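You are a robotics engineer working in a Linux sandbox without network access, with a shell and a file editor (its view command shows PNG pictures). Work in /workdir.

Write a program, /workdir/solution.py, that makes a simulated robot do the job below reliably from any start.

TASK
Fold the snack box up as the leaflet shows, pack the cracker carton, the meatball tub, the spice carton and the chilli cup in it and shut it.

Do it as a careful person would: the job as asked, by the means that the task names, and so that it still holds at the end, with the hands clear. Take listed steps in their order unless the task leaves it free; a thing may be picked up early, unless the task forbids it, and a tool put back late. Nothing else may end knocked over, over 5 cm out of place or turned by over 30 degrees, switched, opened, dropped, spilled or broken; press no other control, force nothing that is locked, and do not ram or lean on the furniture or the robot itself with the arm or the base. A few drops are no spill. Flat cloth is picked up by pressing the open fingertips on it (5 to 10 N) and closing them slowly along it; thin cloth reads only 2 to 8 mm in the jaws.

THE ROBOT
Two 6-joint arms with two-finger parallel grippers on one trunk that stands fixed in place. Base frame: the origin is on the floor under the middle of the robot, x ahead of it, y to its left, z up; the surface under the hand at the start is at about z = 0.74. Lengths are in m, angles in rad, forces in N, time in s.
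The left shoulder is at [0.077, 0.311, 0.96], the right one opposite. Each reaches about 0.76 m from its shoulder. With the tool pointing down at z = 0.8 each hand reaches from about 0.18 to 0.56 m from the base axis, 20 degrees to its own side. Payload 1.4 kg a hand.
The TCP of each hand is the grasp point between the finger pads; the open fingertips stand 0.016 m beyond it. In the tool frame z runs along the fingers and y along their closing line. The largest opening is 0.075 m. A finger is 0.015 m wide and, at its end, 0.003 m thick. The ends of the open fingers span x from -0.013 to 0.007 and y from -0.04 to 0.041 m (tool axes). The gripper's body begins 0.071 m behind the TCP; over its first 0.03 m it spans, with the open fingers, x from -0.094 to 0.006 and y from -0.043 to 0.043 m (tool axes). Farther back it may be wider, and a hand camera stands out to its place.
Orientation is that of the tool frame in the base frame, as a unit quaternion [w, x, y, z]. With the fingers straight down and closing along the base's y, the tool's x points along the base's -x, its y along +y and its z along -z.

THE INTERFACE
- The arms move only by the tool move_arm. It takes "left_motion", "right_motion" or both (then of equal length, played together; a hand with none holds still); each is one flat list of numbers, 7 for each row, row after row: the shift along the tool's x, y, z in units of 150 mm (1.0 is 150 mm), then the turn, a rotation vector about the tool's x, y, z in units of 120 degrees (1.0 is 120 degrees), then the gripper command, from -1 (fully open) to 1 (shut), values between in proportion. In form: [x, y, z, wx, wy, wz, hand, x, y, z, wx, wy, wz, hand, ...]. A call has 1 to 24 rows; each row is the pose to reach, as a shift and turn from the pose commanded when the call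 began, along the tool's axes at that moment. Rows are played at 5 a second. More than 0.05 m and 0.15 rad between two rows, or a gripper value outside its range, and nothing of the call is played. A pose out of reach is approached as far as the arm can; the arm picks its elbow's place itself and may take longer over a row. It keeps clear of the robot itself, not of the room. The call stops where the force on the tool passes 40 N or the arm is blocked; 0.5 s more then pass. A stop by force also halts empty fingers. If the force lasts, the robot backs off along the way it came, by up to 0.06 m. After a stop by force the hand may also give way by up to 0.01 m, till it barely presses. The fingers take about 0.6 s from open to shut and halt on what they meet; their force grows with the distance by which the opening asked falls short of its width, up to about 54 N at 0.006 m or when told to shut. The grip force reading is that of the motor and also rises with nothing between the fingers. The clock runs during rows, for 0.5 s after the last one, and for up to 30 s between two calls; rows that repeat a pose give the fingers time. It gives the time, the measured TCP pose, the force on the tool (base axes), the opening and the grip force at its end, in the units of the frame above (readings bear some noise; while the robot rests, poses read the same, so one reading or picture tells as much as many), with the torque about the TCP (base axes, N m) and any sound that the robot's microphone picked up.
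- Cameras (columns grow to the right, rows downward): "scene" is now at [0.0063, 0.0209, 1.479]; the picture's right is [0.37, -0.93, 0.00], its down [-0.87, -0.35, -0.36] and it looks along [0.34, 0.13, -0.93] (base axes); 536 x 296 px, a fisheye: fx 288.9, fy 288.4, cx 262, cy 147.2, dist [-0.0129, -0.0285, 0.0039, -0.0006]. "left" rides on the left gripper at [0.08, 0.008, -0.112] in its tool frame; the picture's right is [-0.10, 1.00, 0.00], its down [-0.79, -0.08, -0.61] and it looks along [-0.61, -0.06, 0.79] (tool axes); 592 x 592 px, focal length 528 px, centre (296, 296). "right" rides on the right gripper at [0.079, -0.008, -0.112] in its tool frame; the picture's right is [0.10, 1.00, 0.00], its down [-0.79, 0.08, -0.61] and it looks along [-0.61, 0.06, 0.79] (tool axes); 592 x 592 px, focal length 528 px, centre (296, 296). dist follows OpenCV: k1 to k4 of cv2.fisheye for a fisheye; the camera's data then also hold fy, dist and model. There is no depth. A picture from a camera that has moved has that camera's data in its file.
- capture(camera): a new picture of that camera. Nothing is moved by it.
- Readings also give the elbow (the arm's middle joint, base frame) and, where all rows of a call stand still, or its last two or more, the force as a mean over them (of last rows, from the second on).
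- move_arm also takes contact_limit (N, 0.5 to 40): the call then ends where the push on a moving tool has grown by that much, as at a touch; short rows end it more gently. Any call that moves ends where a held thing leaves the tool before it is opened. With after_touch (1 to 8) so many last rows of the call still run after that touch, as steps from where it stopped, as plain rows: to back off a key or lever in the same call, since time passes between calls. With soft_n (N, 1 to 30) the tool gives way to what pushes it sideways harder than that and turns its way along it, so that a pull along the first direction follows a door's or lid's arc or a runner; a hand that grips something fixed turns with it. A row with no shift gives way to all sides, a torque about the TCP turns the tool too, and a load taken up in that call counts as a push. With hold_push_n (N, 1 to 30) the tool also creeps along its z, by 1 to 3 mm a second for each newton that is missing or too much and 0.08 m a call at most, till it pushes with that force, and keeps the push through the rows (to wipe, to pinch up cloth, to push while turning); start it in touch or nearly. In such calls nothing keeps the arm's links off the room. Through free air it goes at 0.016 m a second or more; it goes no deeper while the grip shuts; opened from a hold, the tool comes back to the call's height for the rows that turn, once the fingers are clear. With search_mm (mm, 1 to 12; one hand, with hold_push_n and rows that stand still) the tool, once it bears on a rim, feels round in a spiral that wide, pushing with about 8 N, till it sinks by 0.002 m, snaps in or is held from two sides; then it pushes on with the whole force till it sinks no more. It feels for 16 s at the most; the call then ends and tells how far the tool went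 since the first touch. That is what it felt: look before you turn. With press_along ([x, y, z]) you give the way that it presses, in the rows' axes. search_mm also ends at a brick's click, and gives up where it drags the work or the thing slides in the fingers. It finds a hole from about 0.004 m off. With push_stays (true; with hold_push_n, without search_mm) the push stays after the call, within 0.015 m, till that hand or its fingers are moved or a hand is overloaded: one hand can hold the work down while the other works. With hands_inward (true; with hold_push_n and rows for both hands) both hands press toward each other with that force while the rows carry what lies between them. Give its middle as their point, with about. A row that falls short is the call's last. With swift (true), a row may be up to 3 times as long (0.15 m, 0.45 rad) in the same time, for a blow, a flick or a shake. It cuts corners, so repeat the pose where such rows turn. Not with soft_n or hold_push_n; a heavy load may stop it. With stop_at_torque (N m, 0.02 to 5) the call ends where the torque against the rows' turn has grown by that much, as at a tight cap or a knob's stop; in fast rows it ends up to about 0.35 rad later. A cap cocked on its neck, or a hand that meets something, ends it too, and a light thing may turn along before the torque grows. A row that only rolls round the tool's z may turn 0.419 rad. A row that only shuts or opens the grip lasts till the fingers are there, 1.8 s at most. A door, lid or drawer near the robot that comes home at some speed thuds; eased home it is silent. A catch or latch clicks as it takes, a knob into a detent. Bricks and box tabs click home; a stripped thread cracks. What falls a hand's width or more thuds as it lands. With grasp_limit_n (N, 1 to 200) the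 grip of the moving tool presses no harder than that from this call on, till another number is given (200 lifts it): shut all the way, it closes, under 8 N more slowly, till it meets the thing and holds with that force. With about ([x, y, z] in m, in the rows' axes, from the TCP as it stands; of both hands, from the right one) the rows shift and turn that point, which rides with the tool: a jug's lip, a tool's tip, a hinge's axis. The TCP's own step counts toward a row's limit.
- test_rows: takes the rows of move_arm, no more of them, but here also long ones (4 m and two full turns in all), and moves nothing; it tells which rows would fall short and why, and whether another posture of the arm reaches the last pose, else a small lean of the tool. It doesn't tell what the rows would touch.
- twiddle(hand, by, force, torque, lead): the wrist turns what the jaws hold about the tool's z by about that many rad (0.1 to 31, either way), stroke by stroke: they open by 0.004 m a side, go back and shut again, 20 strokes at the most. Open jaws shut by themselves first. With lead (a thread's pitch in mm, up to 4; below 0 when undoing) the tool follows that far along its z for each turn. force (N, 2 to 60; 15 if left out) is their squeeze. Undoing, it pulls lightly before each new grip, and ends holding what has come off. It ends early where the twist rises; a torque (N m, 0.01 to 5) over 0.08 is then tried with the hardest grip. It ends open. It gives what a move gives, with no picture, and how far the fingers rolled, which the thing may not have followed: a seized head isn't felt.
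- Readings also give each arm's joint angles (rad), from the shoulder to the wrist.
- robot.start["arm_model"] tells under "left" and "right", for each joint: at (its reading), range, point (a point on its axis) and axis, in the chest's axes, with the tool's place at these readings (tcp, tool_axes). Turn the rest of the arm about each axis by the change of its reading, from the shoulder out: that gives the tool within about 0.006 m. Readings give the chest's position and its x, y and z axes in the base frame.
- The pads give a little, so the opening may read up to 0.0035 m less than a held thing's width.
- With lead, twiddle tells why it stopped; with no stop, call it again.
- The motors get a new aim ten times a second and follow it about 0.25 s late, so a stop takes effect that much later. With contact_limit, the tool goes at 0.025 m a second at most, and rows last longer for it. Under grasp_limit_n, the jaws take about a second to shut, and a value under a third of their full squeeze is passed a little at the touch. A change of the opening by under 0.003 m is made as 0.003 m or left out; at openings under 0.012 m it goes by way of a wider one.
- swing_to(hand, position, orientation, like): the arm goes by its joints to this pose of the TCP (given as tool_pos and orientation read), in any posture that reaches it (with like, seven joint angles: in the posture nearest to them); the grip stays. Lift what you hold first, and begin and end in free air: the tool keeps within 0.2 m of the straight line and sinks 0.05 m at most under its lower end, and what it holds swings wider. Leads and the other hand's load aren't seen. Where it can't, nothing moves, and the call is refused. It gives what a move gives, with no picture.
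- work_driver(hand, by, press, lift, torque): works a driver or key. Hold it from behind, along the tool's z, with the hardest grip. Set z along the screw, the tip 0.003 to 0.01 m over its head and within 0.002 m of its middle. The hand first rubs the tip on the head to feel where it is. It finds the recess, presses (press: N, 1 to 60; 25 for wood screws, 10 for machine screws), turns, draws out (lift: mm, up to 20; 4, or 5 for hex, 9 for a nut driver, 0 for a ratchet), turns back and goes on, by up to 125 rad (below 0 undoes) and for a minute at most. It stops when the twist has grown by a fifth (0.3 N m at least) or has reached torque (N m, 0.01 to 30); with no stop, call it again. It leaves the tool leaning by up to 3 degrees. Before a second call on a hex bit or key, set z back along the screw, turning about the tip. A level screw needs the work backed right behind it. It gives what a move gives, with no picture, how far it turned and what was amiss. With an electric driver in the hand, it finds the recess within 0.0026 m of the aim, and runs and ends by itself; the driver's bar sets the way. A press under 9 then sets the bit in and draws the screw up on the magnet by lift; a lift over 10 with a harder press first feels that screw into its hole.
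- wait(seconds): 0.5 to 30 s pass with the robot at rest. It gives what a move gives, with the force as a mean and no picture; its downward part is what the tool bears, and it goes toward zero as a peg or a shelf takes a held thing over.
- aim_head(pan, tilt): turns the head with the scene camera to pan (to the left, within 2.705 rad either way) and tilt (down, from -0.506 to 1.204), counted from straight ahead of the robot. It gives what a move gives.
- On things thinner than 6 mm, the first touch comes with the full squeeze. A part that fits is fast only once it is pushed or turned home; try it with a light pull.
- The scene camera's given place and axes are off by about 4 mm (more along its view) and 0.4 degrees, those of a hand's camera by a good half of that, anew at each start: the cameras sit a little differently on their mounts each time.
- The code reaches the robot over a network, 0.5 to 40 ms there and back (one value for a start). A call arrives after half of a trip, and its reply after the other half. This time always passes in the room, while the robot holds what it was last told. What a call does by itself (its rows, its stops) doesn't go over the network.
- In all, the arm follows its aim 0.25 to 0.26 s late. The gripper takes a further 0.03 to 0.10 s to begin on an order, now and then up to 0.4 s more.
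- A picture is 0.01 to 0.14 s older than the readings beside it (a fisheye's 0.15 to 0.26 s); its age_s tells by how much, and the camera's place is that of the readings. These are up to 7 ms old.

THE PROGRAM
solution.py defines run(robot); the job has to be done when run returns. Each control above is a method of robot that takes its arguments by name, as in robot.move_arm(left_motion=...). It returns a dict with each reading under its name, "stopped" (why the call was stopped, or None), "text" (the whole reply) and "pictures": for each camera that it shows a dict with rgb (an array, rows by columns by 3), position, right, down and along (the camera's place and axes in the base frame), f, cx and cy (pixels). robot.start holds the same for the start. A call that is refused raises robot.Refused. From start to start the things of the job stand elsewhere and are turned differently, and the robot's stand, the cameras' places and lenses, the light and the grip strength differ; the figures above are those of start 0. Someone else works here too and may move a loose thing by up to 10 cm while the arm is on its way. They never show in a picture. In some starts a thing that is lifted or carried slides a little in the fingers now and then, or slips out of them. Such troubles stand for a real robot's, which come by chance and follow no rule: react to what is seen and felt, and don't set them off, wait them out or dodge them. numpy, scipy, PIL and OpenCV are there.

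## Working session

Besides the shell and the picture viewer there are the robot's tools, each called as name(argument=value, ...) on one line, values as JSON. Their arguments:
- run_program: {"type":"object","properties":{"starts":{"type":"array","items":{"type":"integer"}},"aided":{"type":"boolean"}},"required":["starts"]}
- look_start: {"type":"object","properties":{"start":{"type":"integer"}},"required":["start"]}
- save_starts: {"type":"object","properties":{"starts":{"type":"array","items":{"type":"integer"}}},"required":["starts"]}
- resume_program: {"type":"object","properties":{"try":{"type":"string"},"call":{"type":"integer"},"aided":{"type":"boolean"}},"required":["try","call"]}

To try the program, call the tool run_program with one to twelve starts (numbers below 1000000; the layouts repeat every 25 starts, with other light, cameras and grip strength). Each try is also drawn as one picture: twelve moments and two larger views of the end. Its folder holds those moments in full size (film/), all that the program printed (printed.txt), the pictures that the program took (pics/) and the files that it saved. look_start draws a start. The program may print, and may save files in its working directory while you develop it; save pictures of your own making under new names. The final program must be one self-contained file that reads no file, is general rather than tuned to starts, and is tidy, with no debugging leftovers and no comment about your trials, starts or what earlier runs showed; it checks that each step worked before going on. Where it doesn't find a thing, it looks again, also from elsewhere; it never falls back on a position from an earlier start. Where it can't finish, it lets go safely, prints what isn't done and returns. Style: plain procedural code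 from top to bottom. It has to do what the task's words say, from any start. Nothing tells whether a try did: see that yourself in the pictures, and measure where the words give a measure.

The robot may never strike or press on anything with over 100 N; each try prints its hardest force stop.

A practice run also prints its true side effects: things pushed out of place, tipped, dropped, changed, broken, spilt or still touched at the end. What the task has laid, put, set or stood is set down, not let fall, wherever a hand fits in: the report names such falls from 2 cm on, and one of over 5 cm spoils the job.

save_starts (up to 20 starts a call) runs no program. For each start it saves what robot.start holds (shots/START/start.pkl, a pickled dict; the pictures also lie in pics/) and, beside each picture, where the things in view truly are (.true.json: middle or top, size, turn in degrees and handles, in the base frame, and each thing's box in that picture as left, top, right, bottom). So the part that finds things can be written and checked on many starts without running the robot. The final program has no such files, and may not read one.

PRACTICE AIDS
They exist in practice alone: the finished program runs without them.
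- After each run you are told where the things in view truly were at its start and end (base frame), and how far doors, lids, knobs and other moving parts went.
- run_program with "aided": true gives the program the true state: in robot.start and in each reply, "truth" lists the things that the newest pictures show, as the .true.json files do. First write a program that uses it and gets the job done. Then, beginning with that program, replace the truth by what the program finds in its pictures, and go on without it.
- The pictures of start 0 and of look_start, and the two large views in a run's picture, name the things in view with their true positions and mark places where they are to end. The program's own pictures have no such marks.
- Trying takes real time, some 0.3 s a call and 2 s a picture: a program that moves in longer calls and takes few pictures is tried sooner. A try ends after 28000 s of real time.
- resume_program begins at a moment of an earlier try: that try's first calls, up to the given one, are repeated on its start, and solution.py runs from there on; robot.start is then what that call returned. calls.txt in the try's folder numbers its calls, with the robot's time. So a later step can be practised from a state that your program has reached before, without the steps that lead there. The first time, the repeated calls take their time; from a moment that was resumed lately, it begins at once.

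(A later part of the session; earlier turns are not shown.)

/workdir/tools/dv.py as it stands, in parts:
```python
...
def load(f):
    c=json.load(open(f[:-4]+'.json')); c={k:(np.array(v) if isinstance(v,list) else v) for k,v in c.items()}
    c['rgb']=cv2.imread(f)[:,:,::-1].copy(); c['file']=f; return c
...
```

```bash
cd /workdir && python3 - <<'E'
import pickle
a=pickle.load(open('tmp/o0.pkl','rb')); b=pickle.load(open('tmp/o1.pkl','rb'))
for k in a:
    x,y=a[k],b[k]
    ex={n:v for n,v in x[2].items() if abs(v)>=4}; ey={n:v for n,v in y[2].items() if abs(v)>=4}
    print(k, x[1], x[0],ex,x[4],'|',y[0],ey,y[4])
E
```

```text
106_start15/fit437 ['far back ear'] True {} [(68, 104)] | True {} [(68, 104)]
106_start15/fit458 ['far back ear'] True {} [(79, 108)] | True {} [(79, 108)]
106_start15/fit483 ['near back ear'] True {} [(67, 101)] | True {} [(67, 101)]
106_start15/fit504 ['near back ear'] True {} [(58, 75)] | True {} [(58, 75)]
106_start15/fit549 ['lid'] True {} [(241, 255)] | True {} [(241, 255)]
106_start15/fit596 ['far wing'] True {} [(94, 95)] | True {} [(94, 95)]
106_start15/fit621 ['far wing'] True {} [(71, 71)] | True {} [(71, 71)]
106_start15/fit671 ['near wing'] True {} [(43, 54)] | True {} [(43, 54)]
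106_start15/fit696 ['near wing'] True {} [(92, 98)] | True {} [(92, 98)]
106_start15/fit721 ['flap'] True {} [(59, 66)] | True {} [(59, 66)]
106_start15/fit883 ['back wall', 'lid', 'flap'] True {'Ebn': 5, 'LF': 11} [(31, 57), (26, 39), (9, 13)] | True {'LF': 11} [(29, 56), (24, 38), (9, 12)]
106_start18/fit1062 ['back wall', 'lid', 'flap'] True {'L': -4, 'LF': 15, 'Wn': -4} [(39, 57), (22, 40), (3, 7)] | True {'L': -4, 'LF': 15, 'Wn': -4} [(39, 57), (22, 40), (3, 7)]
106_start18/fit561 ['far back ear'] True {} [(79, 101)] | True {} [(79, 101)]
106_start18/fit582 ['far back ear'] True {} [(79, 108)] | True {} [(79, 108)]
106_start18/fit607 ['near back ear'] True {} [(54, 81)] | True {} [(54, 81)]
106_start18/fit628 ['near back ear'] True {} [(68, 82)] | True {} [(68, 82)]
106_start18/fit673 ['lid'] True {} [(262, 269)] | True {} [(262, 269)]
106_start18/fit723 ['far wing'] True {} [(66, 66)] | True {} [(66, 66)]
106_start18/fit750 ['far wing'] True {} [(85, 85)] | True {} [(85, 85)]
106_start18/fit799 ['near wing'] True {} [(42, 46)] | True {} [(41, 46)]
106_start18/fit825 ['near wing'] True {} [(43, 46)] | True {} [(43, 46)]
106_start18/fit852 ['near wing'] True {'Wn': 5} [(41, 41)] | True {'Wn': 5} [(41, 41)]
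106_start18/fit900 ['flap'] True {} [(79, 103)] | True {} [(79, 103)]
106_start5/fit432 ['far back ear'] True {} [(81, 105)] | True {} [(81, 105)]
106_start5/fit453 ['far back ear'] True {} [(88, 108)] | True {} [(88, 108)]
106_start5/fit478 ['near back ear'] False {} [(56, 101)] | False {} [(56, 101)]
106_start5/fit507 ['near back ear'] True {} [(58, 95)] | True {} [(58, 95)]
106_start5/fit555 ['lid'] True {'LF': 4} [(272, 288)] | True {'LF': 4} [(272, 288)]
106_start5/fit605 ['far wing'] True {} [(57, 57)] | True {} [(57, 57)]
106_start5/fit630 ['far wing'] True {} [(95, 95)] | True {} [(95, 95)]
106_start5/fit678 ['near wing'] True {} [(51, 54)] | True {} [(51, 54)]
106_start5/fit703 ['near wing'] True {} [(105, 115)] | True {} [(105, 115)]
106_start5/fit728 ['flap'] True {} [(57, 65)] | True {} [(57, 65)]
106_start5/fit893 ['back wall', 'lid', 'flap'] True {'LF': 8, 'Wn': 9} [(129, 151), (109, 130), (61, 69)] | True {'LF': 8} [(98, 122), (78, 101), (60, 69)]
106_start8/fit435 ['far back ear'] True {} [(84, 107)] | True {} [(84, 107)]
106_start8/fit456 ['far back ear'] True {} [(81, 108)] | True {} [(81, 108)]
106_start8/fit481 ['near back ear'] True {} [(61, 100)] | True {} [(61, 100)]
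106_start8/fit502 ['near back ear'] True {} [(54, 73)] | True {} [(54, 73)]
106_start8/fit547 ['lid'] True {} [(271, 285)] | True {} [(271, 285)]
106_start8/fit596 ['far wing'] True {} [(91, 97)] | True {} [(91, 97)]
106_start8/fit622 ['far wing'] True {} [(75, 77)] | True {} [(75, 77)]
106_start8/fit671 ['near wing'] True {} [(34, 46)] | True {} [(34, 46)]
106_start8/fit696 ['near wing'] True {} [(96, 99)] | True {} [(96, 99)]
106_start8/fit721 ['flap'] True {} [(64, 70)] | True {} [(64, 70)]
106_start8/fit894 ['back wall', 'lid', 'flap'] True {'Ebn': 8, 'LF': 5} [(98, 121), (79, 100), (57, 70)] | True {'Ebn': 8, 'LF': 5} [(98, 121), (79, 100), (57, 70)]
106_start9/fit432 ['far back ear'] True {} [(87, 108)] | True {} [(87, 108)]
106_start9/fit453 ['far back ear'] True {} [(85, 108)] | True {} [(85, 108)]
106_start9/fit478 ['near back ear'] True {} [(65, 100)] | True {} [(65, 100)]
106_start9/fit500 ['near back ear'] True {} [(75, 96)] | True {} [(75, 96)]
106_start9/fit545 ['lid'] True {} [(250, 258)] | True {} [(250, 258)]
106_start9/fit596 ['far wing'] True {} [(85, 86)] | True {} [(85, 86)]
106_start9/fit620 ['far wing'] True {} [(63, 63)] | True {} [(63, 63)]
106_start9/fit669 ['near wing'] True {} [(50, 58)] | True {} [(50, 58)]
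106_start9/fit694 ['near wing'] True {} [(93, 97)] | True {} [(93, 97)]
106_start9/fit743 ['flap'] True {} [(101, 108)] | True {} [(101, 108)]
108_start28/fit1014 ['back wall', 'lid', 'flap'] True {'L': -4, 'LF': -12} [(71, 95), (51, 73), (25, 31)] | True {'L': -4, 'LF': 11} [(89, 112), (69, 90), (47, 52)]
108_start28/fit469 ['far back ear'] True {} [(81, 108)] | True {} [(81, 108)]
108_start28/fit490 ['far back ear'] True {} [(95, 108)] | True {} [(95, 108)]
108_start28/fit511 ['far back ear'] True {} [(92, 108)] | True {} [(92, 108)]
108_start28/fit532 ['far back ear'] True {} [(90, 108)] | True {} [(90, 108)]
108_start28/fit553 ['far back ear'] True {} [(63, 87)] | True {} [(63, 87)]
108_start28/fit578 ['near back ear'] True {} [(57, 76)] | True {} [(57, 76)]
108_start28/fit599 ['near back ear'] True {} [(79, 90)] | True {} [(79, 90)]
108_start28/fit645 ['lid'] True {} [(271, 290)] | True {} [(271, 290)]
108_start28/fit697 ['far wing'] True {'BW': 5, 'L': -6} [(54, 65)] | True {'BW': 5, 'L': -6} [(54, 65)]
108_start28/fit722 ['far wing'] True {} [(98, 98)] | True {} [(98, 98)]
108_start28/fit771 ['near wing'] False {'Wn': 78} [(12, 84)] | True {} [(51, 52)]
108_start28/fit805 ['near wing'] True {} [(83, 84)] | True {} [(83, 84)]
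108_start28/fit830 ['near wing'] True {} [(83, 84)] | True {} [(83, 84)]
108_start28/fit857 ['flap'] True {} [(57, 63)] | True {} [(57, 63)]
108_start31/fit1084 ['back wall', 'lid', 'flap'] True {'LF': 10} [(180, 251), (153, 223), (50, 76)] | True {'LF': 10} [(180, 251), (153, 223), (50, 76)]
108_start31/fit1148 ['far wing'] True {} [(107, 107)] | True {} [(107, 107)]
108_start31/fit1215 ['flap'] False {'BW': 4, 'L': -4, 'LF': 15} [(18, 72)] | True {} [(70, 70)]
108_start31/fit1283 ['back wall', 'lid', 'flap'] True {} [(276, 304), (246, 271), (97, 111)] | True {} [(276, 304), (246, 271), (97, 111)]
108_start31/fit1340 ['back wall', 'lid', 'flap'] True {'LF': -19} [(49, 88), (24, 53), (1, 17)] | True {'LF': -18} [(56, 89), (31, 54), (2, 12)]
108_start31/fit438 ['far back ear'] True {} [(72, 104)] | True {} [(72, 104)]
108_start31/fit459 ['far back ear'] True {} [(82, 108)] | True {} [(82, 108)]
108_start31/fit484 ['near back ear'] False {} [(61, 102)] | False {} [(61, 102)]
108_start31/fit513 ['near back ear'] True {} [(67, 97)] | True {} [(67, 97)]
108_start31/fit560 ['lid'] True {} [(209, 223)] | True {} [(209, 223)]
108_start31/fit609 ['far wing'] True {} [(56, 59)] | True {} [(56, 59)]
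108_start31/fit634 ['far wing'] True {'BW': 4, 'L': -4} [(99, 100)] | True {'BW': 4, 'L': -4} [(99, 100)]
108_start31/fit681 ['near wing'] False {'Wn': -6} [(48, 84)] | True {} [(48, 60)]
108_start31/fit712 ['near wing'] True {} [(100, 108)] | True {} [(100, 108)]
108_start31/fit739 ['flap'] True {} [(45, 54)] | True {} [(45, 54)]
108_start31/fit901 ['back wall', 'lid', 'flap'] True {} [(351, 406), (302, 353), (108, 132)] | True {} [(346, 406), (296, 353), (102, 132)]
108_start31/fit982 ['back wall', 'lid', 'flap'] True {} [(347, 380), (286, 317), (97, 107)] | True {} [(347, 380), (286, 317), (97, 107)]
108_start34/fit437 ['far back ear'] True {'Ebn': 4} [(74, 105)] | True {'Ebn': 4} [(74, 105)]
108_start34/fit459 ['far back ear'] True {} [(76, 108)] | True {} [(76, 108)]
108_start34/fit484 ['near back ear'] True {} [(72, 101)] | True {} [(72, 101)]
108_start34/fit506 ['near back ear'] True {} [(70, 96)] | True {} [(70, 96)]
108_start34/fit551 ['lid'] True {} [(285, 291)] | True {} [(285, 291)]
108_start34/fit601 ['far wing'] True {} [(93, 95)] | True {} [(93, 95)]
108_start34/fit626 ['far wing'] True {} [(70, 70)] | True {} [(70, 70)]
108_start34/fit676 ['near wing'] False {'Wn': -6} [(48, 86)] | True {} [(47, 64)]
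108_start34/fit707 ['near wing'] True {} [(79, 100)] | True {} [(79, 100)]
108_start34/fit735 ['flap'] True {} [(100, 110)] | True {} [(100, 110)]
108_start34/fit893 ['back wall', 'lid', 'flap'] True {} [(284, 317), (257, 286), (91, 100)] | True {} [(278, 316), (250, 285), (91, 100)]
108_start34/fit963 ['back wall', 'lid', 'flap'] True {'Ebn': 4, 'Ebf': 4} [(80, 113), (62, 94), (40, 64)] | True {'Ebn': 4, 'Ebf': 4} [(80, 113), (62, 94), (40, 64)]
108_start35/fit428 ['far back ear'] True {} [(74, 97)] | True {} [(74, 97)]
108_start35/fit449 ['far back ear'] True {} [(82, 108)] | True {} [(82, 108)]
108_start35/fit474 ['near back ear'] True {} [(76, 101)] | True {} [(76, 101)]
108_start35/fit495 ['near back ear'] True {} [(48, 74)] | True {} [(48, 74)]
108_start35/fit539 ['lid'] True {} [(277, 286)] | True {} [(277, 286)]
108_start35/fit590 ['far wing'] True {} [(84, 85)] | True {} [(84, 85)]
108_start35/fit615 ['far wing'] True {} [(60, 60)] | True {} [(60, 60)]
108_start35/fit663 ['near wing'] False {'BW': -5, 'L': 6, 'Wn': 99} [(6, 22)] | True {'L': 4} [(51, 60)]
108_start36/fit462 ['far back ear'] True {} [(79, 108)] | True {} [(79, 108)]
108_start36/fit483 ['far back ear'] True {} [(87, 99)] | True {} [(87, 99)]
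108_start36/fit504 ['far back ear'] True {} [(83, 108)] | True {} [(83, 108)]
108_start36/fit541 ['far back ear'] True {} [(80, 104)] | True {} [(80, 104)]
108_start36/fit563 ['far back ear'] True {} [(98, 108)] | True {} [(98, 108)]
108_start48/fit441 ['far back ear'] True {} [(82, 106)] | True {} [(82, 106)]
108_start48/fit462 ['far back ear'] True {} [(84, 108)] | True {} [(84, 108)]
108_start48/fit487 ['near back ear'] True {} [(68, 102)] | True {} [(68, 102)]
108_start48/fit508 ['near back ear'] True {} [(54, 73)] | True {} [(54, 73)]
108_start48/fit553 ['lid'] True {} [(269, 291)] | True {} [(269, 291)]
108_start48/fit602 ['far wing'] True {} [(93, 94)] | True {} [(93, 94)]
108_start48/fit627 ['far wing'] True {} [(41, 41)] | True {} [(41, 41)]
108_start48/fit676 ['near wing'] True {} [(50, 66)] | True {} [(50, 66)]
108_start48/fit702 ['near wing'] True {} [(74, 95)] | True {} [(74, 95)]
108_start48/fit727 ['flap'] True {} [(60, 69)] | True {} [(60, 69)]
108_start48/fit889 ['back wall', 'lid', 'flap'] True {'Ebn': 7, 'Ebf': 6, 'L': 13, 'LF': -23, 'Wn': -4} [(43, 67), (27, 51), (1, 5)] | True {} [(53, 76), (36, 59), (6, 10)]
```

```bash
cd /workdir && cat tools/ed.py && cat src/a_arm.py src/b_box.py
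```

```text
def sub(p,*pairs):
    p='/workdir/'+(p if '/' in p else 'src/'+p); s=open(p).read()
    for a,b in pairs:
        assert s.count(a)==1,(p,a,s.count(a)); s=s.replace(a,b)
    open(p,'w').write(s)
def between(p,a,b,new):
    p='/workdir/'+(p if '/' in p else 'src/'+p); s=open(p).read(); i=s.index(a); j=s.index(b,i) if b else len(s)
    open(p,'w').write(s[:i]+new+s[j:])
"""Fold the snack box as its leaflet shows, pack the four goods in it and shut it.

Lengths are in mm, angles in degrees (joint angles in rad), forces in N.
The box frame has its origin under the middle of the box's base, y toward the front wall and z up.
"""
import re

import cv2
import numpy as np
from scipy.ndimage import binary_fill_holes
from scipy.spatial import KDTree
from scipy.spatial.transform import Rotation

HANDS = ("left", "right")
OTHER = {"left": "right", "right": "left"}
S = {}  # the robot, its last readings and all that has been measured so far


class Trouble(Exception):
    """A step that could not be done."""


# ------------------------------------------------------------------ frames

X, Y, Z = np.eye(3)


def vec(*values):
    return np.array(values, float)


def unit(v):
    return v / np.maximum(np.linalg.norm(v, axis=-1, keepdims=True), 1e-9)


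def spin(rotvec):
    return cv2.Rodrigues(np.array(rotvec, float))[0]


def unspin(matrix):
    return Rotation.from_matrix(matrix).as_rotvec()


def rot(axis, degrees):
    return spin(np.radians(degrees) * np.asarray(axis, float))


def heading(degrees):
    return vec(np.cos(np.radians(degrees)), np.sin(np.radians(degrees)), 0)


def bearing(v):
    return np.degrees(np.arctan2(v[1], v[0]))


def wrap(degrees, period=360):
    return (degrees + period / 2) % period - period / 2


# ------------------------------------------------------------------ arm model

SIDE = {"left": 1, "right": -1}
JOINT_LOW = vec(-2.57, -1.52, 0.35, -1.52, 0.05, -2.04)
JOINT_HIGH = vec(3.0, 2.04, 3.04, 1.52, 3.09, 2.04)
JOINT_POINTS = vec([60, 0, -40.9], [80, 0, 0], [80, 0, 264], [325, 0, 324], [399, 0, 324], [434.4, 0, 324])
LINK_MASS = vec(0, 1.47, 0.98, 0.47, 0.40, 0.6)
LINK_MIDDLE = vec([60, 0, 0], [80, 0, 130], [200, 0, 320], [380, 0, 375], [400, 0, 324], [480, 0, 315])
STIFFNESS = vec(80, 80, 80, 10, 10, 10)  # N m per rad
USUAL_LAG = np.radians([0.2, 0.65, 0.45, 0.45, 0.45, 0.4])  # by which friction holds a joint back
MOST_SHIFT = 84  # with its command much farther off than this, the arm counts as blocked
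DOWN = np.diag([-1.0, 1, -1])
FINGER_END = 16  # beyond the TCP
OPEN = 75


def shoulder(hand):
    return vec(60, 300 * SIDE[hand], 960)


def links(hand, q):
    """Joint points, joint axes, link frames, TCP and tool axes at these joint angles."""
    s = SIDE[hand]
    turn, shift = np.eye(3), vec(0, 300 * s, 960)
    points, axes, frames = [], [], []
    for point, axis, angle in zip(JOINT_POINTS, (-s * Z, Y, Y, Y, s * Z, -s * X), q - vec(0, 0, 1, 0, 1, 0) * np.pi / 2):
        points.append(turn @ point + shift)
        axes.append(turn @ axis)
        turn = turn @ spin(axis * angle)
        shift = points[-1] - turn @ point
        frames.append((turn, shift))
    return np.array(points), np.array(axes), frames, turn @ vec(565.4, 0, 280) + shift, turn @ rot(Y, 90)


def joints_at(hand, tcp, axes):
    """Joint angles for a tool pose; the elbow comes out straight where the pose is too far away."""
    s = SIDE[hand]
    wrist = tcp - axes @ vec(44, 0, 166.4) - shoulder(hand)
    yaw = np.arctan2(wrist[1], wrist[0])
    local = spin(-yaw * Z) @ axes
    sway = np.arcsin(np.clip(local[1, 2], -1, 1))
    pitch = (np.arctan2(-local[2, 2], local[0, 2]) + np.pi / 2) % (2 * np.pi) - np.pi / 2
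    out, up = np.hypot(*wrist[:2]) - 20 - 74 * np.cos(pitch), wrist[2] + 74 * np.sin(pitch)
    far, upper, fore = np.hypot(out, up), 264, np.hypot(245, 60)
    elbow = np.pi - np.arccos(np.clip((upper**2 + fore**2 - far**2) / (2 * upper * fore), -1, 1)) + np.arctan2(60, 245)
    lift = np.arctan2(out, up) - np.arccos(np.clip((upper**2 + far**2 - fore**2) / (2 * upper * far), -1, 1))
    rest = (spin(pitch * Y) @ spin(sway * Z)).T @ local
    roll = np.arctan2(rest[2, 1], rest[1, 1])
    return vec(-s * yaw, lift, elbow, pitch - lift - elbow + np.pi / 2, np.pi / 2 + s * sway, -s * roll)


def weight_torques(hand, q):
    points, axes, frames, _, _ = links(hand, q)
    middles = np.array([turn @ middle + shift for (turn, shift), middle in zip(frames, LINK_MIDDLE)])
    return vec(*[axes[j] @ np.cross(LINK_MASS[j:] @ (middles[j:] - points[j]), -0.00981 * Z) for j in range(6)])


def true_pose(hand, q, errors=None):
    """Where the tool truly is. errors: joint offsets, joint flex, the base's shift and turn."""
    e = S["errors"][hand] if errors is None else errors
    tcp, axes = links(hand, q + e[0:6] + e[6:12] * weight_torques(hand, q))[3:]
    tilt = spin(e[15:18])
    return shoulder(hand) + tilt @ (tcp - shoulder(hand)) + e[12:15], tilt @ axes


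def true_joints(hand, tcp, axes):
    """The joint readings at which the tool truly has this pose."""
    e = S["errors"][hand]
    back = spin(-e[15:18])
    q = joints_at(hand, shoulder(hand) + back @ (tcp - e[12:15] - shoulder(hand)), back @ axes) - e[0:6]
    return q - e[6:12] * weight_torques(hand, q)


# ------------------------------------------------------------------ moving
#
# An aim tells where a fingertip is to be: the middle between the fingertips (finger 0), or the
# inner edge of the one on the tool's +y or -y side (finger 1 or -1), and with what force it pushes.
# The jaws are told to shut by squeeze beyond the width that they are expected to have.


def aim(tip, axes, width=0, finger=0, force=(0, 0, 0), squeeze=0):
    return {"tip": vec(*tip), "axes": axes, "width": width, "finger": finger, "force": vec(*force), "squeeze": squeeze}


def tip_offset(width, finger):
    return vec(0, finger * width / 2, FINGER_END)


def tcp_of(goal):
    return goal["tip"] - goal["axes"] @ tip_offset(goal["width"], goal["finger"])


def joints_for(hand, goal):
    return true_joints(hand, tcp_of(goal), goal["axes"])


def spare(hand, goal):
    """How far (rad) the arm stays from its limits at this aim."""
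    q = joints_for(hand, goal)
    return min((q - JOINT_LOW).min(), (JOINT_HIGH - q).min(), (q[2] - JOINT_LOW[2]) / 2)


def read_pose(hand):
    w, *xyz = S["reply"][hand + "_orientation"]
    return 1000 * vec(*S["reply"][hand + "_tool_pos"]), Rotation.from_quat([*xyz, w]).as_matrix()


def read_joints(hand):
    return joints_at(hand, *read_pose(hand))


def read_width(hand):
    return 1000 * S["reply"][hand + "_gripper_width"]


def read_tip(hand, finger=0):
    tcp, axes = true_pose(hand, read_joints(hand))
    return tcp + axes @ tip_offset(read_width(hand), finger)


def leverage(hand, q, width, finger):
    """Joint torques per newton at the fingertip."""
    points, axes, _, tcp, tool = links(hand, q)
    return np.cross(axes, tcp + tool @ tip_offset(width, finger) - points) / 1000


def read_push(hand, finger=0):
    """The force that the fingertip exerts, from how far the soft joints trail their command."""
    q, trust = read_joints(hand), vec(1, 0.7, 1, 8, 8, 8)
    torques = STIFFNESS * (joints_at(hand, *S["sent"][hand]) - S["sense"][hand] * S["lag"][hand] - q)
    return np.linalg.lstsq(leverage(hand, q, read_width(hand), finger) * trust[:, None], torques * trust, rcond=None)[0]


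def call(name, **arguments):
    try:
        reply = getattr(S["robot"], name)(**arguments)
    except S["robot"].Refused as refusal:
        raise Trouble(name + " was refused: " + str(refusal)) from refusal
    if "left_tool_pos" in reply:
        S["reply"] = reply
        S["clicks"] += "".join(re.findall(r"heard:.*", reply["text"])).count("click")
    return reply


def adopt(hand, width):
    """Make the pose at which the arm stands its command."""
    S["sent"][hand], S["sense"][hand] = read_pose(hand), np.zeros(6)
    tcp, axes = true_pose(hand, read_joints(hand))
    S["aim"][hand] = aim(tcp + FINGER_END * axes[:, 2], axes, width)
    try:
        call("swing_to", hand=hand, position=S["reply"][hand + "_tool_pos"], orientation=S["reply"][hand + "_orientation"])
    except Trouble:
        pass


def steps(start, goals, step, turn):
    """The aims from start through the goals, at most step and turn apart."""
    way = []
    for goal in goals:
        first = tcp_of(start) + start["axes"] @ tip_offset(start["width"], goal["finger"])
        about = unspin(start["axes"].T @ goal["axes"])
        far = max(np.linalg.norm(goal["tip"] - first), np.linalg.norm(tcp_of(goal) - tcp_of(start)))
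        pushed = np.linalg.norm(goal["force"] - start["force"])
        count = int(np.ceil(max(far / step, np.degrees(np.linalg.norm(about)) / turn, pushed / 5, 0.01) - 1e-3))
        for t in np.arange(1, count + 1) / count:
            way.append(aim(first + t * (goal["tip"] - first), start["axes"] @ spin(t * about),
                           start["width"] + t * (goal["width"] - start["width"]), goal["finger"],
                           start["force"] + t * (goal["force"] - start["force"]), goal["squeeze"]))
        start = goal
    return way


def nearest_joints(hand, goal):
    """Joint angles for an aim; where the wrist is at its end, the fingertip keeps its place and the tool its lean less."""
    q = joints_for(hand, goal)
    while ((q < JOINT_LOW) | (q > JOINT_HIGH))[3:].any():
        q[3:] += np.clip(np.clip(q, JOINT_LOW + 1e-3, JOINT_HIGH - 1e-3) - q, -0.03, 0.03)[3:]
        tcp, axes = true_pose(hand, q)
        miss = goal["tip"] - tcp - axes @ tip_offset(goal["width"], goal["finger"])
        q[:3] += np.linalg.lstsq(1000 * leverage(hand, q, goal["width"], goal["finger"])[:3].T, miss, rcond=0.1)[0]
    return q


def commands(hand, way):
    """Tool poses to command along the way, led on by what friction and the wanted force take from the joints."""
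    poses, before = [], read_joints(hand)
    most = MOST_SHIFT - np.clip(np.linalg.norm(true_pose(hand, before)[0] - tcp_of(S["aim"][hand])) - 5, 0, 30)
    for goal in way:
        q = nearest_joints(hand, goal)
        S["sense"][hand] = np.clip(S["sense"][hand] + (q - before) / vec(1, 1, 1, 2, 2, 2) / 0.0006, -1, 1)
        load = leverage(hand, q, goal["width"], goal["finger"]) @ goal["force"] / STIFFNESS
        load /= max(1, np.linalg.norm(links(hand, q + load)[3] - links(hand, q)[3]) / most)
        while abs(load).max() > 0.005 and trunk_room(hand, q + load, goal["width"]) < 12:
            load *= 0.9
        poses.append(links(hand, np.clip(q + S["sense"][hand] * S["lag"][hand] + load, JOINT_LOW, JOINT_HIGH))[3:])
        before = q
    return poses


def play(ways, persist=3, **options):
    """Take one or both hands along ways of equal length; up to persist times they go on after a slip in the jaws."""
    poses = {hand: [S["sent"][hand]] + commands(hand, way) for hand, way in ways.items()}
    rows, places = [], []
    for i in range(len(next(iter(ways.values())))):
        legs = {hand: (p[i + 1][0] - p[i][0], unspin(p[i][1].T @ p[i + 1][1])) for hand, p in poses.items()}
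        count = 1 + int(max(max(np.linalg.norm(shift) / 48, np.linalg.norm(about) / 0.145) for shift, about in legs.values()))
        for t in np.arange(1, count + 1) / count:
            places.append(i)
            rows.append({hand: (poses[hand][i][0] + t * shift, poses[hand][i][1] @ spin(t * about), ways[hand][i])
                         for hand, (shift, about) in legs.items()})
    for first in range(0, len(rows), 24):
        motions = {hand + "_motion": [] for hand in ways}
        for row in rows[first:first + 24]:
            for hand, (tcp, axes, goal) in row.items():
                origin, frame = S["sent"][hand]
                grip = np.clip(1 - 2 * (goal["width"] - goal["squeeze"]) / OPEN, -1, 1)
                motions[hand + "_motion"] += vec(*((tcp - origin) @ frame / 150), *np.degrees(unspin(frame.T @ axes)) / 120, grip).tolist()
        reply = call("move_arm", **motions, **options)
        stopped = reply["stopped"] or ("out of reach" if "out of reach" in reply["text"] else None)
        if stopped:
            where = re.search(r"stopped in row (\d+)", reply["text"])
            last = first + (int(where[1]) if where else len(rows[first:first + 24])) - 1
            recover({hand: goal for hand, (_, _, goal) in rows[min(last, len(rows) - 1)].items()})
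            if persist and "left the tool" in reply["text"]:
                return play({hand: way[places[min(last, len(rows) - 1)]:] for hand, way in ways.items()}, persist - 1, **options)
            raise Trouble("the " + " or ".join(ways) + " arm stopped: " + stopped)
        for hand, (tcp, axes, goal) in row.items():
            S["sent"][hand], S["aim"][hand] = (tcp, axes), goal


def recover(reached):
    """A stop takes the load off both hands; the one that had no part in it bears on again."""
    bearing_on = {hand: [goal] for hand, goal in S["aim"].items() if hand not in reached and goal["force"].any()}
    for hand in HANDS:
        goal = reached.get(hand, S["aim"][hand])
        adopt(hand, goal["width"] - goal["squeeze"])
    if bearing_on:
        play(bearing_on)


def move(hand, goals, step=25, turn=5.5, rest=0, **options):
    way = steps(S["aim"][hand], goals, step, turn)
    play({hand: way + way[-1:] * rest}, **options)


def set_jaws(hand, width):
    move(hand, [dict(S["aim"][hand], width=width, squeeze=0)], rest=2)


def backed(goal, by, **changes):
    """The aim drawn back along the fingers."""
    return dict(goal, tip=goal["tip"] - by * goal["axes"][:, 2], **changes)


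def across(v, goal):
    """What is left of v beside the direction in which the aim pushes."""
    return v - unit(goal["force"]) * (v @ unit(goal["force"]))


def work(ways, firm=6, close=2):
    """Take the soft arms along their ways against what they meet, step by step.

    Each hand pushes as its aim says and, across that, with up to firm more to keep to its way.
    """
    for left in range(len(next(iter(ways.values()))), 0, -1):
        goals = {hand: way[-left] for hand, way in ways.items()}
        for _ in range(4):
            extra = {hand: across(read_push(hand, goal["finger"]), goal) for hand, goal in goals.items()}
            play({hand: [dict(goal, force=goal["force"] + unit(extra[hand]) * min(firm, np.linalg.norm(extra[hand])))]
                  for hand, goal in goals.items()})
            miss = max(np.linalg.norm(across(read_tip(hand, goal["finger"]) - goal["tip"], goal)) for hand, goal in goals.items())
            if miss < (close if left == 1 else 6):
                break
        S["aim"].update(goals)
        if miss > 14:
            raise Trouble("something is in the " + " or ".join(ways) + " hand's way")


def braced(hand, way):
    """Ways for both hands; the other one stays where it holds the box and takes up half of this one's level push."""
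    holding = S["aim"][OTHER[hand]]
    own = holding.get("own force", holding["force"])
    return {hand: way, OTHER[hand]: [{**holding, "own force": own, "force": own - goal["force"] * [0.5, 0.5, 0]} for goal in way]}


def shove(hand, goals, most, close=4):
    """Push along each aim's force, harder and harder till the fingertip gets there."""
    need = np.linalg.norm(goals[0]["force"])
    for goal in goals:
        along = unit(goal["force"])
        for _ in range(4):
            play(braced(hand, [dict(goal, force=need * along)]))
            miss = (goal["tip"] - read_tip(hand, goal["finger"])) @ along
            need = np.clip(need + 0.2 * miss, 0.01, most)
            if miss < close:
                break
        if miss > 14:
            raise Trouble("what the " + hand + " hand pushes does not give way")


def lean(toward, by, roll=0):
    """Tool axes with the gripper's body leant toward a bearing; at roll 0 the +y finger is on that side."""
    return rot(Z, toward) @ rot(Y, by) @ rot(Z, roll - 90) @ DOWN


def begin(robot):
    S.update(robot=robot, reply=robot.start, sent={}, aim={}, mount={}, lens={}, things={}, goods={}, calibrated=False, clicks=0, seated=False)
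    S["errors"] = {"left": USUAL_ERRORS.copy(), "right": USUAL_ERRORS.copy(), "scene": np.zeros(24)}
    for hand in HANDS:
        (place, axes), (tcp, tool) = picture_pose(robot.start["pictures"][hand]), read_pose(hand)
        S["mount"][hand] = (place - tcp) @ tool, tool.T @ axes
        S["lens"][hand] = {key: robot.start["pictures"][hand][key] for key in ("f", "cx", "cy")}
    S["lag"] = {hand: USUAL_LAG.copy() for hand in HANDS}
    S["sense"] = {hand: np.zeros(6) for hand in HANDS}
    for hand in HANDS:
        adopt(hand, OPEN)


# ------------------------------------------------------------------ the box

BASE_X, BASE_Y = 91.5, 81.5
EAR_Y, WALL_Y, TOP_Y = 78.2, 130.6, 137.5
WING_X, FLAP_Y = 87.0, 284.0
TABLE, CARD = 740, 3


def mirrored(half):
    return half + [(-x, y) for x, y in half[::-1]]


def panel_table():
    """name: parent, a point of its crease, the way it extends when flat, its outline in the flat blank."""
    table = {
        "base": (None, (0, 0), (0, 1), mirrored([(BASE_X, BASE_Y), (BASE_X, -BASE_Y)])),
        "front wall": ("base", (0, BASE_Y), (0, 1), mirrored([(92.9, WALL_Y), (92.9, BASE_Y)])),
        "wall top": ("front wall", (0, WALL_Y), (0, 1), mirrored([(88.5, TOP_Y), (88.9, WALL_Y)])),
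        "inner wall": ("wall top", (0, TOP_Y), (0, 1), mirrored(
            [(34, 183.5), (35, 186.5), (67.5, 186.5), (68.5, 183.5), (85.7, 183.5), (88.5, TOP_Y)])),
        "back wall": ("base", (0, -BASE_Y), (0, -1), mirrored([(BASE_X, -BASE_Y), (BASE_X, -WALL_Y)])),
        "lid": ("back wall", (0, -WALL_Y), (0, -1), mirrored([(WING_X, -WALL_Y), (WING_X, -FLAP_Y)])),
        "flap": ("lid", (0, -FLAP_Y), (0, -1), mirrored([(82.1, -FLAP_Y), (70.4, -324.7)])),
    }
    for end, s in ENDS.items():
        for name, parent, crease, out, outline in (
                (" side", "base", (BASE_X, 0), (1, 0),
                 [(BASE_X, EAR_Y), (140.4, EAR_Y), (140.4, -EAR_Y), (BASE_X, -EAR_Y)]),
                (" front ear", end + " side", (0, EAR_Y), (0, 1),
                 [(94.7, EAR_Y), (94.7, 137.3), (128.4, 137.3), (138.5, 117.1), (138.4, EAR_Y)]),
                (" back ear", end + " side", (0, -EAR_Y), (0, -1),
                 [(138.4, -EAR_Y), (138.5, -115), (128.4, -135.1), (94.6, -135.1), (94.6, -EAR_Y)]),
                (" wing", "lid", (WING_X, 0), (1, 0),
                 [(WING_X, -137.1), (99.3, -141), (110.3, -152), (119.3, -165.6), (127.8, -182.5), (127.8, -261.5),
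                  (WING_X, -277.5)])):
            table[end + name] = (parent, (s * crease[0], crease[1]), (s * out[0], out[1]),
                                 [(s * x, y) for x, y in outline[::s]])
    return table


ENDS = {"far": 1, "near": -1}
PANELS = panel_table()
CREASES = list(PANELS)[1:]
ROLLED = {"front wall": 90, "wall top": 81, "inner wall": 98}
GAPING = {"back wall": 25, "lid": 40, "flap": 55}
SHUT = {"back wall": 88, "lid": 94, "flap": 85}


def family(name):
    """The panel and all that hang on it."""
    return [name] + [member for child in CREASES if PANELS[child][0] == name for member in family(child)]


def curled(curl):
    """How the two creases of the front wall's roll share this angle when nothing presses on them."""
    top = np.interp(curl, (0, 80), (0, 54))
    return {"wall top": top, "inner wall": curl - top}


def is_rolled():
    return bool(S["angles"]["inner wall"] > 90)


def is_shut():
    return S["angles"]["back wall"] > 80 and S["angles"]["back wall"] + S["angles"]["lid"] > 170


def is_locked(name):
    return is_rolled() and (name in ROLLED or "front ear" in name)


def panel_frames(angles):
    """For each panel, the turn and shift that take the flat blank's points to their place in the box frame."""
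    frames = {"base": (np.eye(3), np.zeros(3))}
    for name in CREASES:
        parent, crease, out, _ = PANELS[name]
        turn, shift = frames[parent]
        fold, pivot = rot(np.cross([*out, 0], Z), angles[name]), vec(*crease, CARD / 2)
        frames[name] = turn @ fold, shift + turn @ (pivot - fold @ pivot)
    return frames


def on_panel(name, point, changes=None):
    """Box-frame place of a point of the flat blank, as the box stands or with some angles changed."""
    turn, shift = panel_frames({**S["angles"], **(changes or {})})[name]
    return turn @ np.array(point, float) + shift


def from_box(points):
    x, y, yaw = S["box"]
    return vec(x, y, TABLE) + np.array(points, float) @ rot(Z, yaw).T


def to_box(points):
    x, y, yaw = S["box"]
    return (points - vec(x, y, TABLE)) @ rot(Z, yaw)


def at(tip, axes, width=0, finger=0, force=(0, 0, 0), squeeze=0):
    """An aim given in the box frame."""
    turn = rot(Z, S["box"][2])
    return aim(from_box(tip), turn @ axes, width, finger, turn @ vec(*force), squeeze)


def moved(goal, by, **changes):
    """The aim shifted in the box frame."""
    return dict(goal, tip=goal["tip"] + rot(Z, S["box"][2]) @ vec(*by), **changes)


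def tilted(x, y):
    """Tool axes leant toward +x and +y by these angles, the jaws closing along y."""
    along = -unit(vec(np.tan(np.radians(x)), np.tan(np.radians(y)), 1))
    return facing(along, np.cross(along, unit(np.cross(Y, along))))


def facing(along, closing):
    """Tool axes from the direction of the fingers and that of the +y finger."""
    return np.c_[np.cross(closing, along), closing, along]


def pinching(grip, changes=None, width=2, force=(0, 0, 0)):
    """The aim that has the jaws round a panel; at the card's own width they pinch it.

    grip: the panel and, on the flat blank, the fingertips' place, their bearing and whether the +y finger is on top.
    """
    name, point, pointing, upper = grip
    turn, shift = panel_frames({**S["angles"], **(changes or {})})[name]
    return at(turn @ vec(*point, CARD / 2) + shift, turn @ facing(heading(pointing), upper * Z), width, 0, force, 4 * (width == 2))
```

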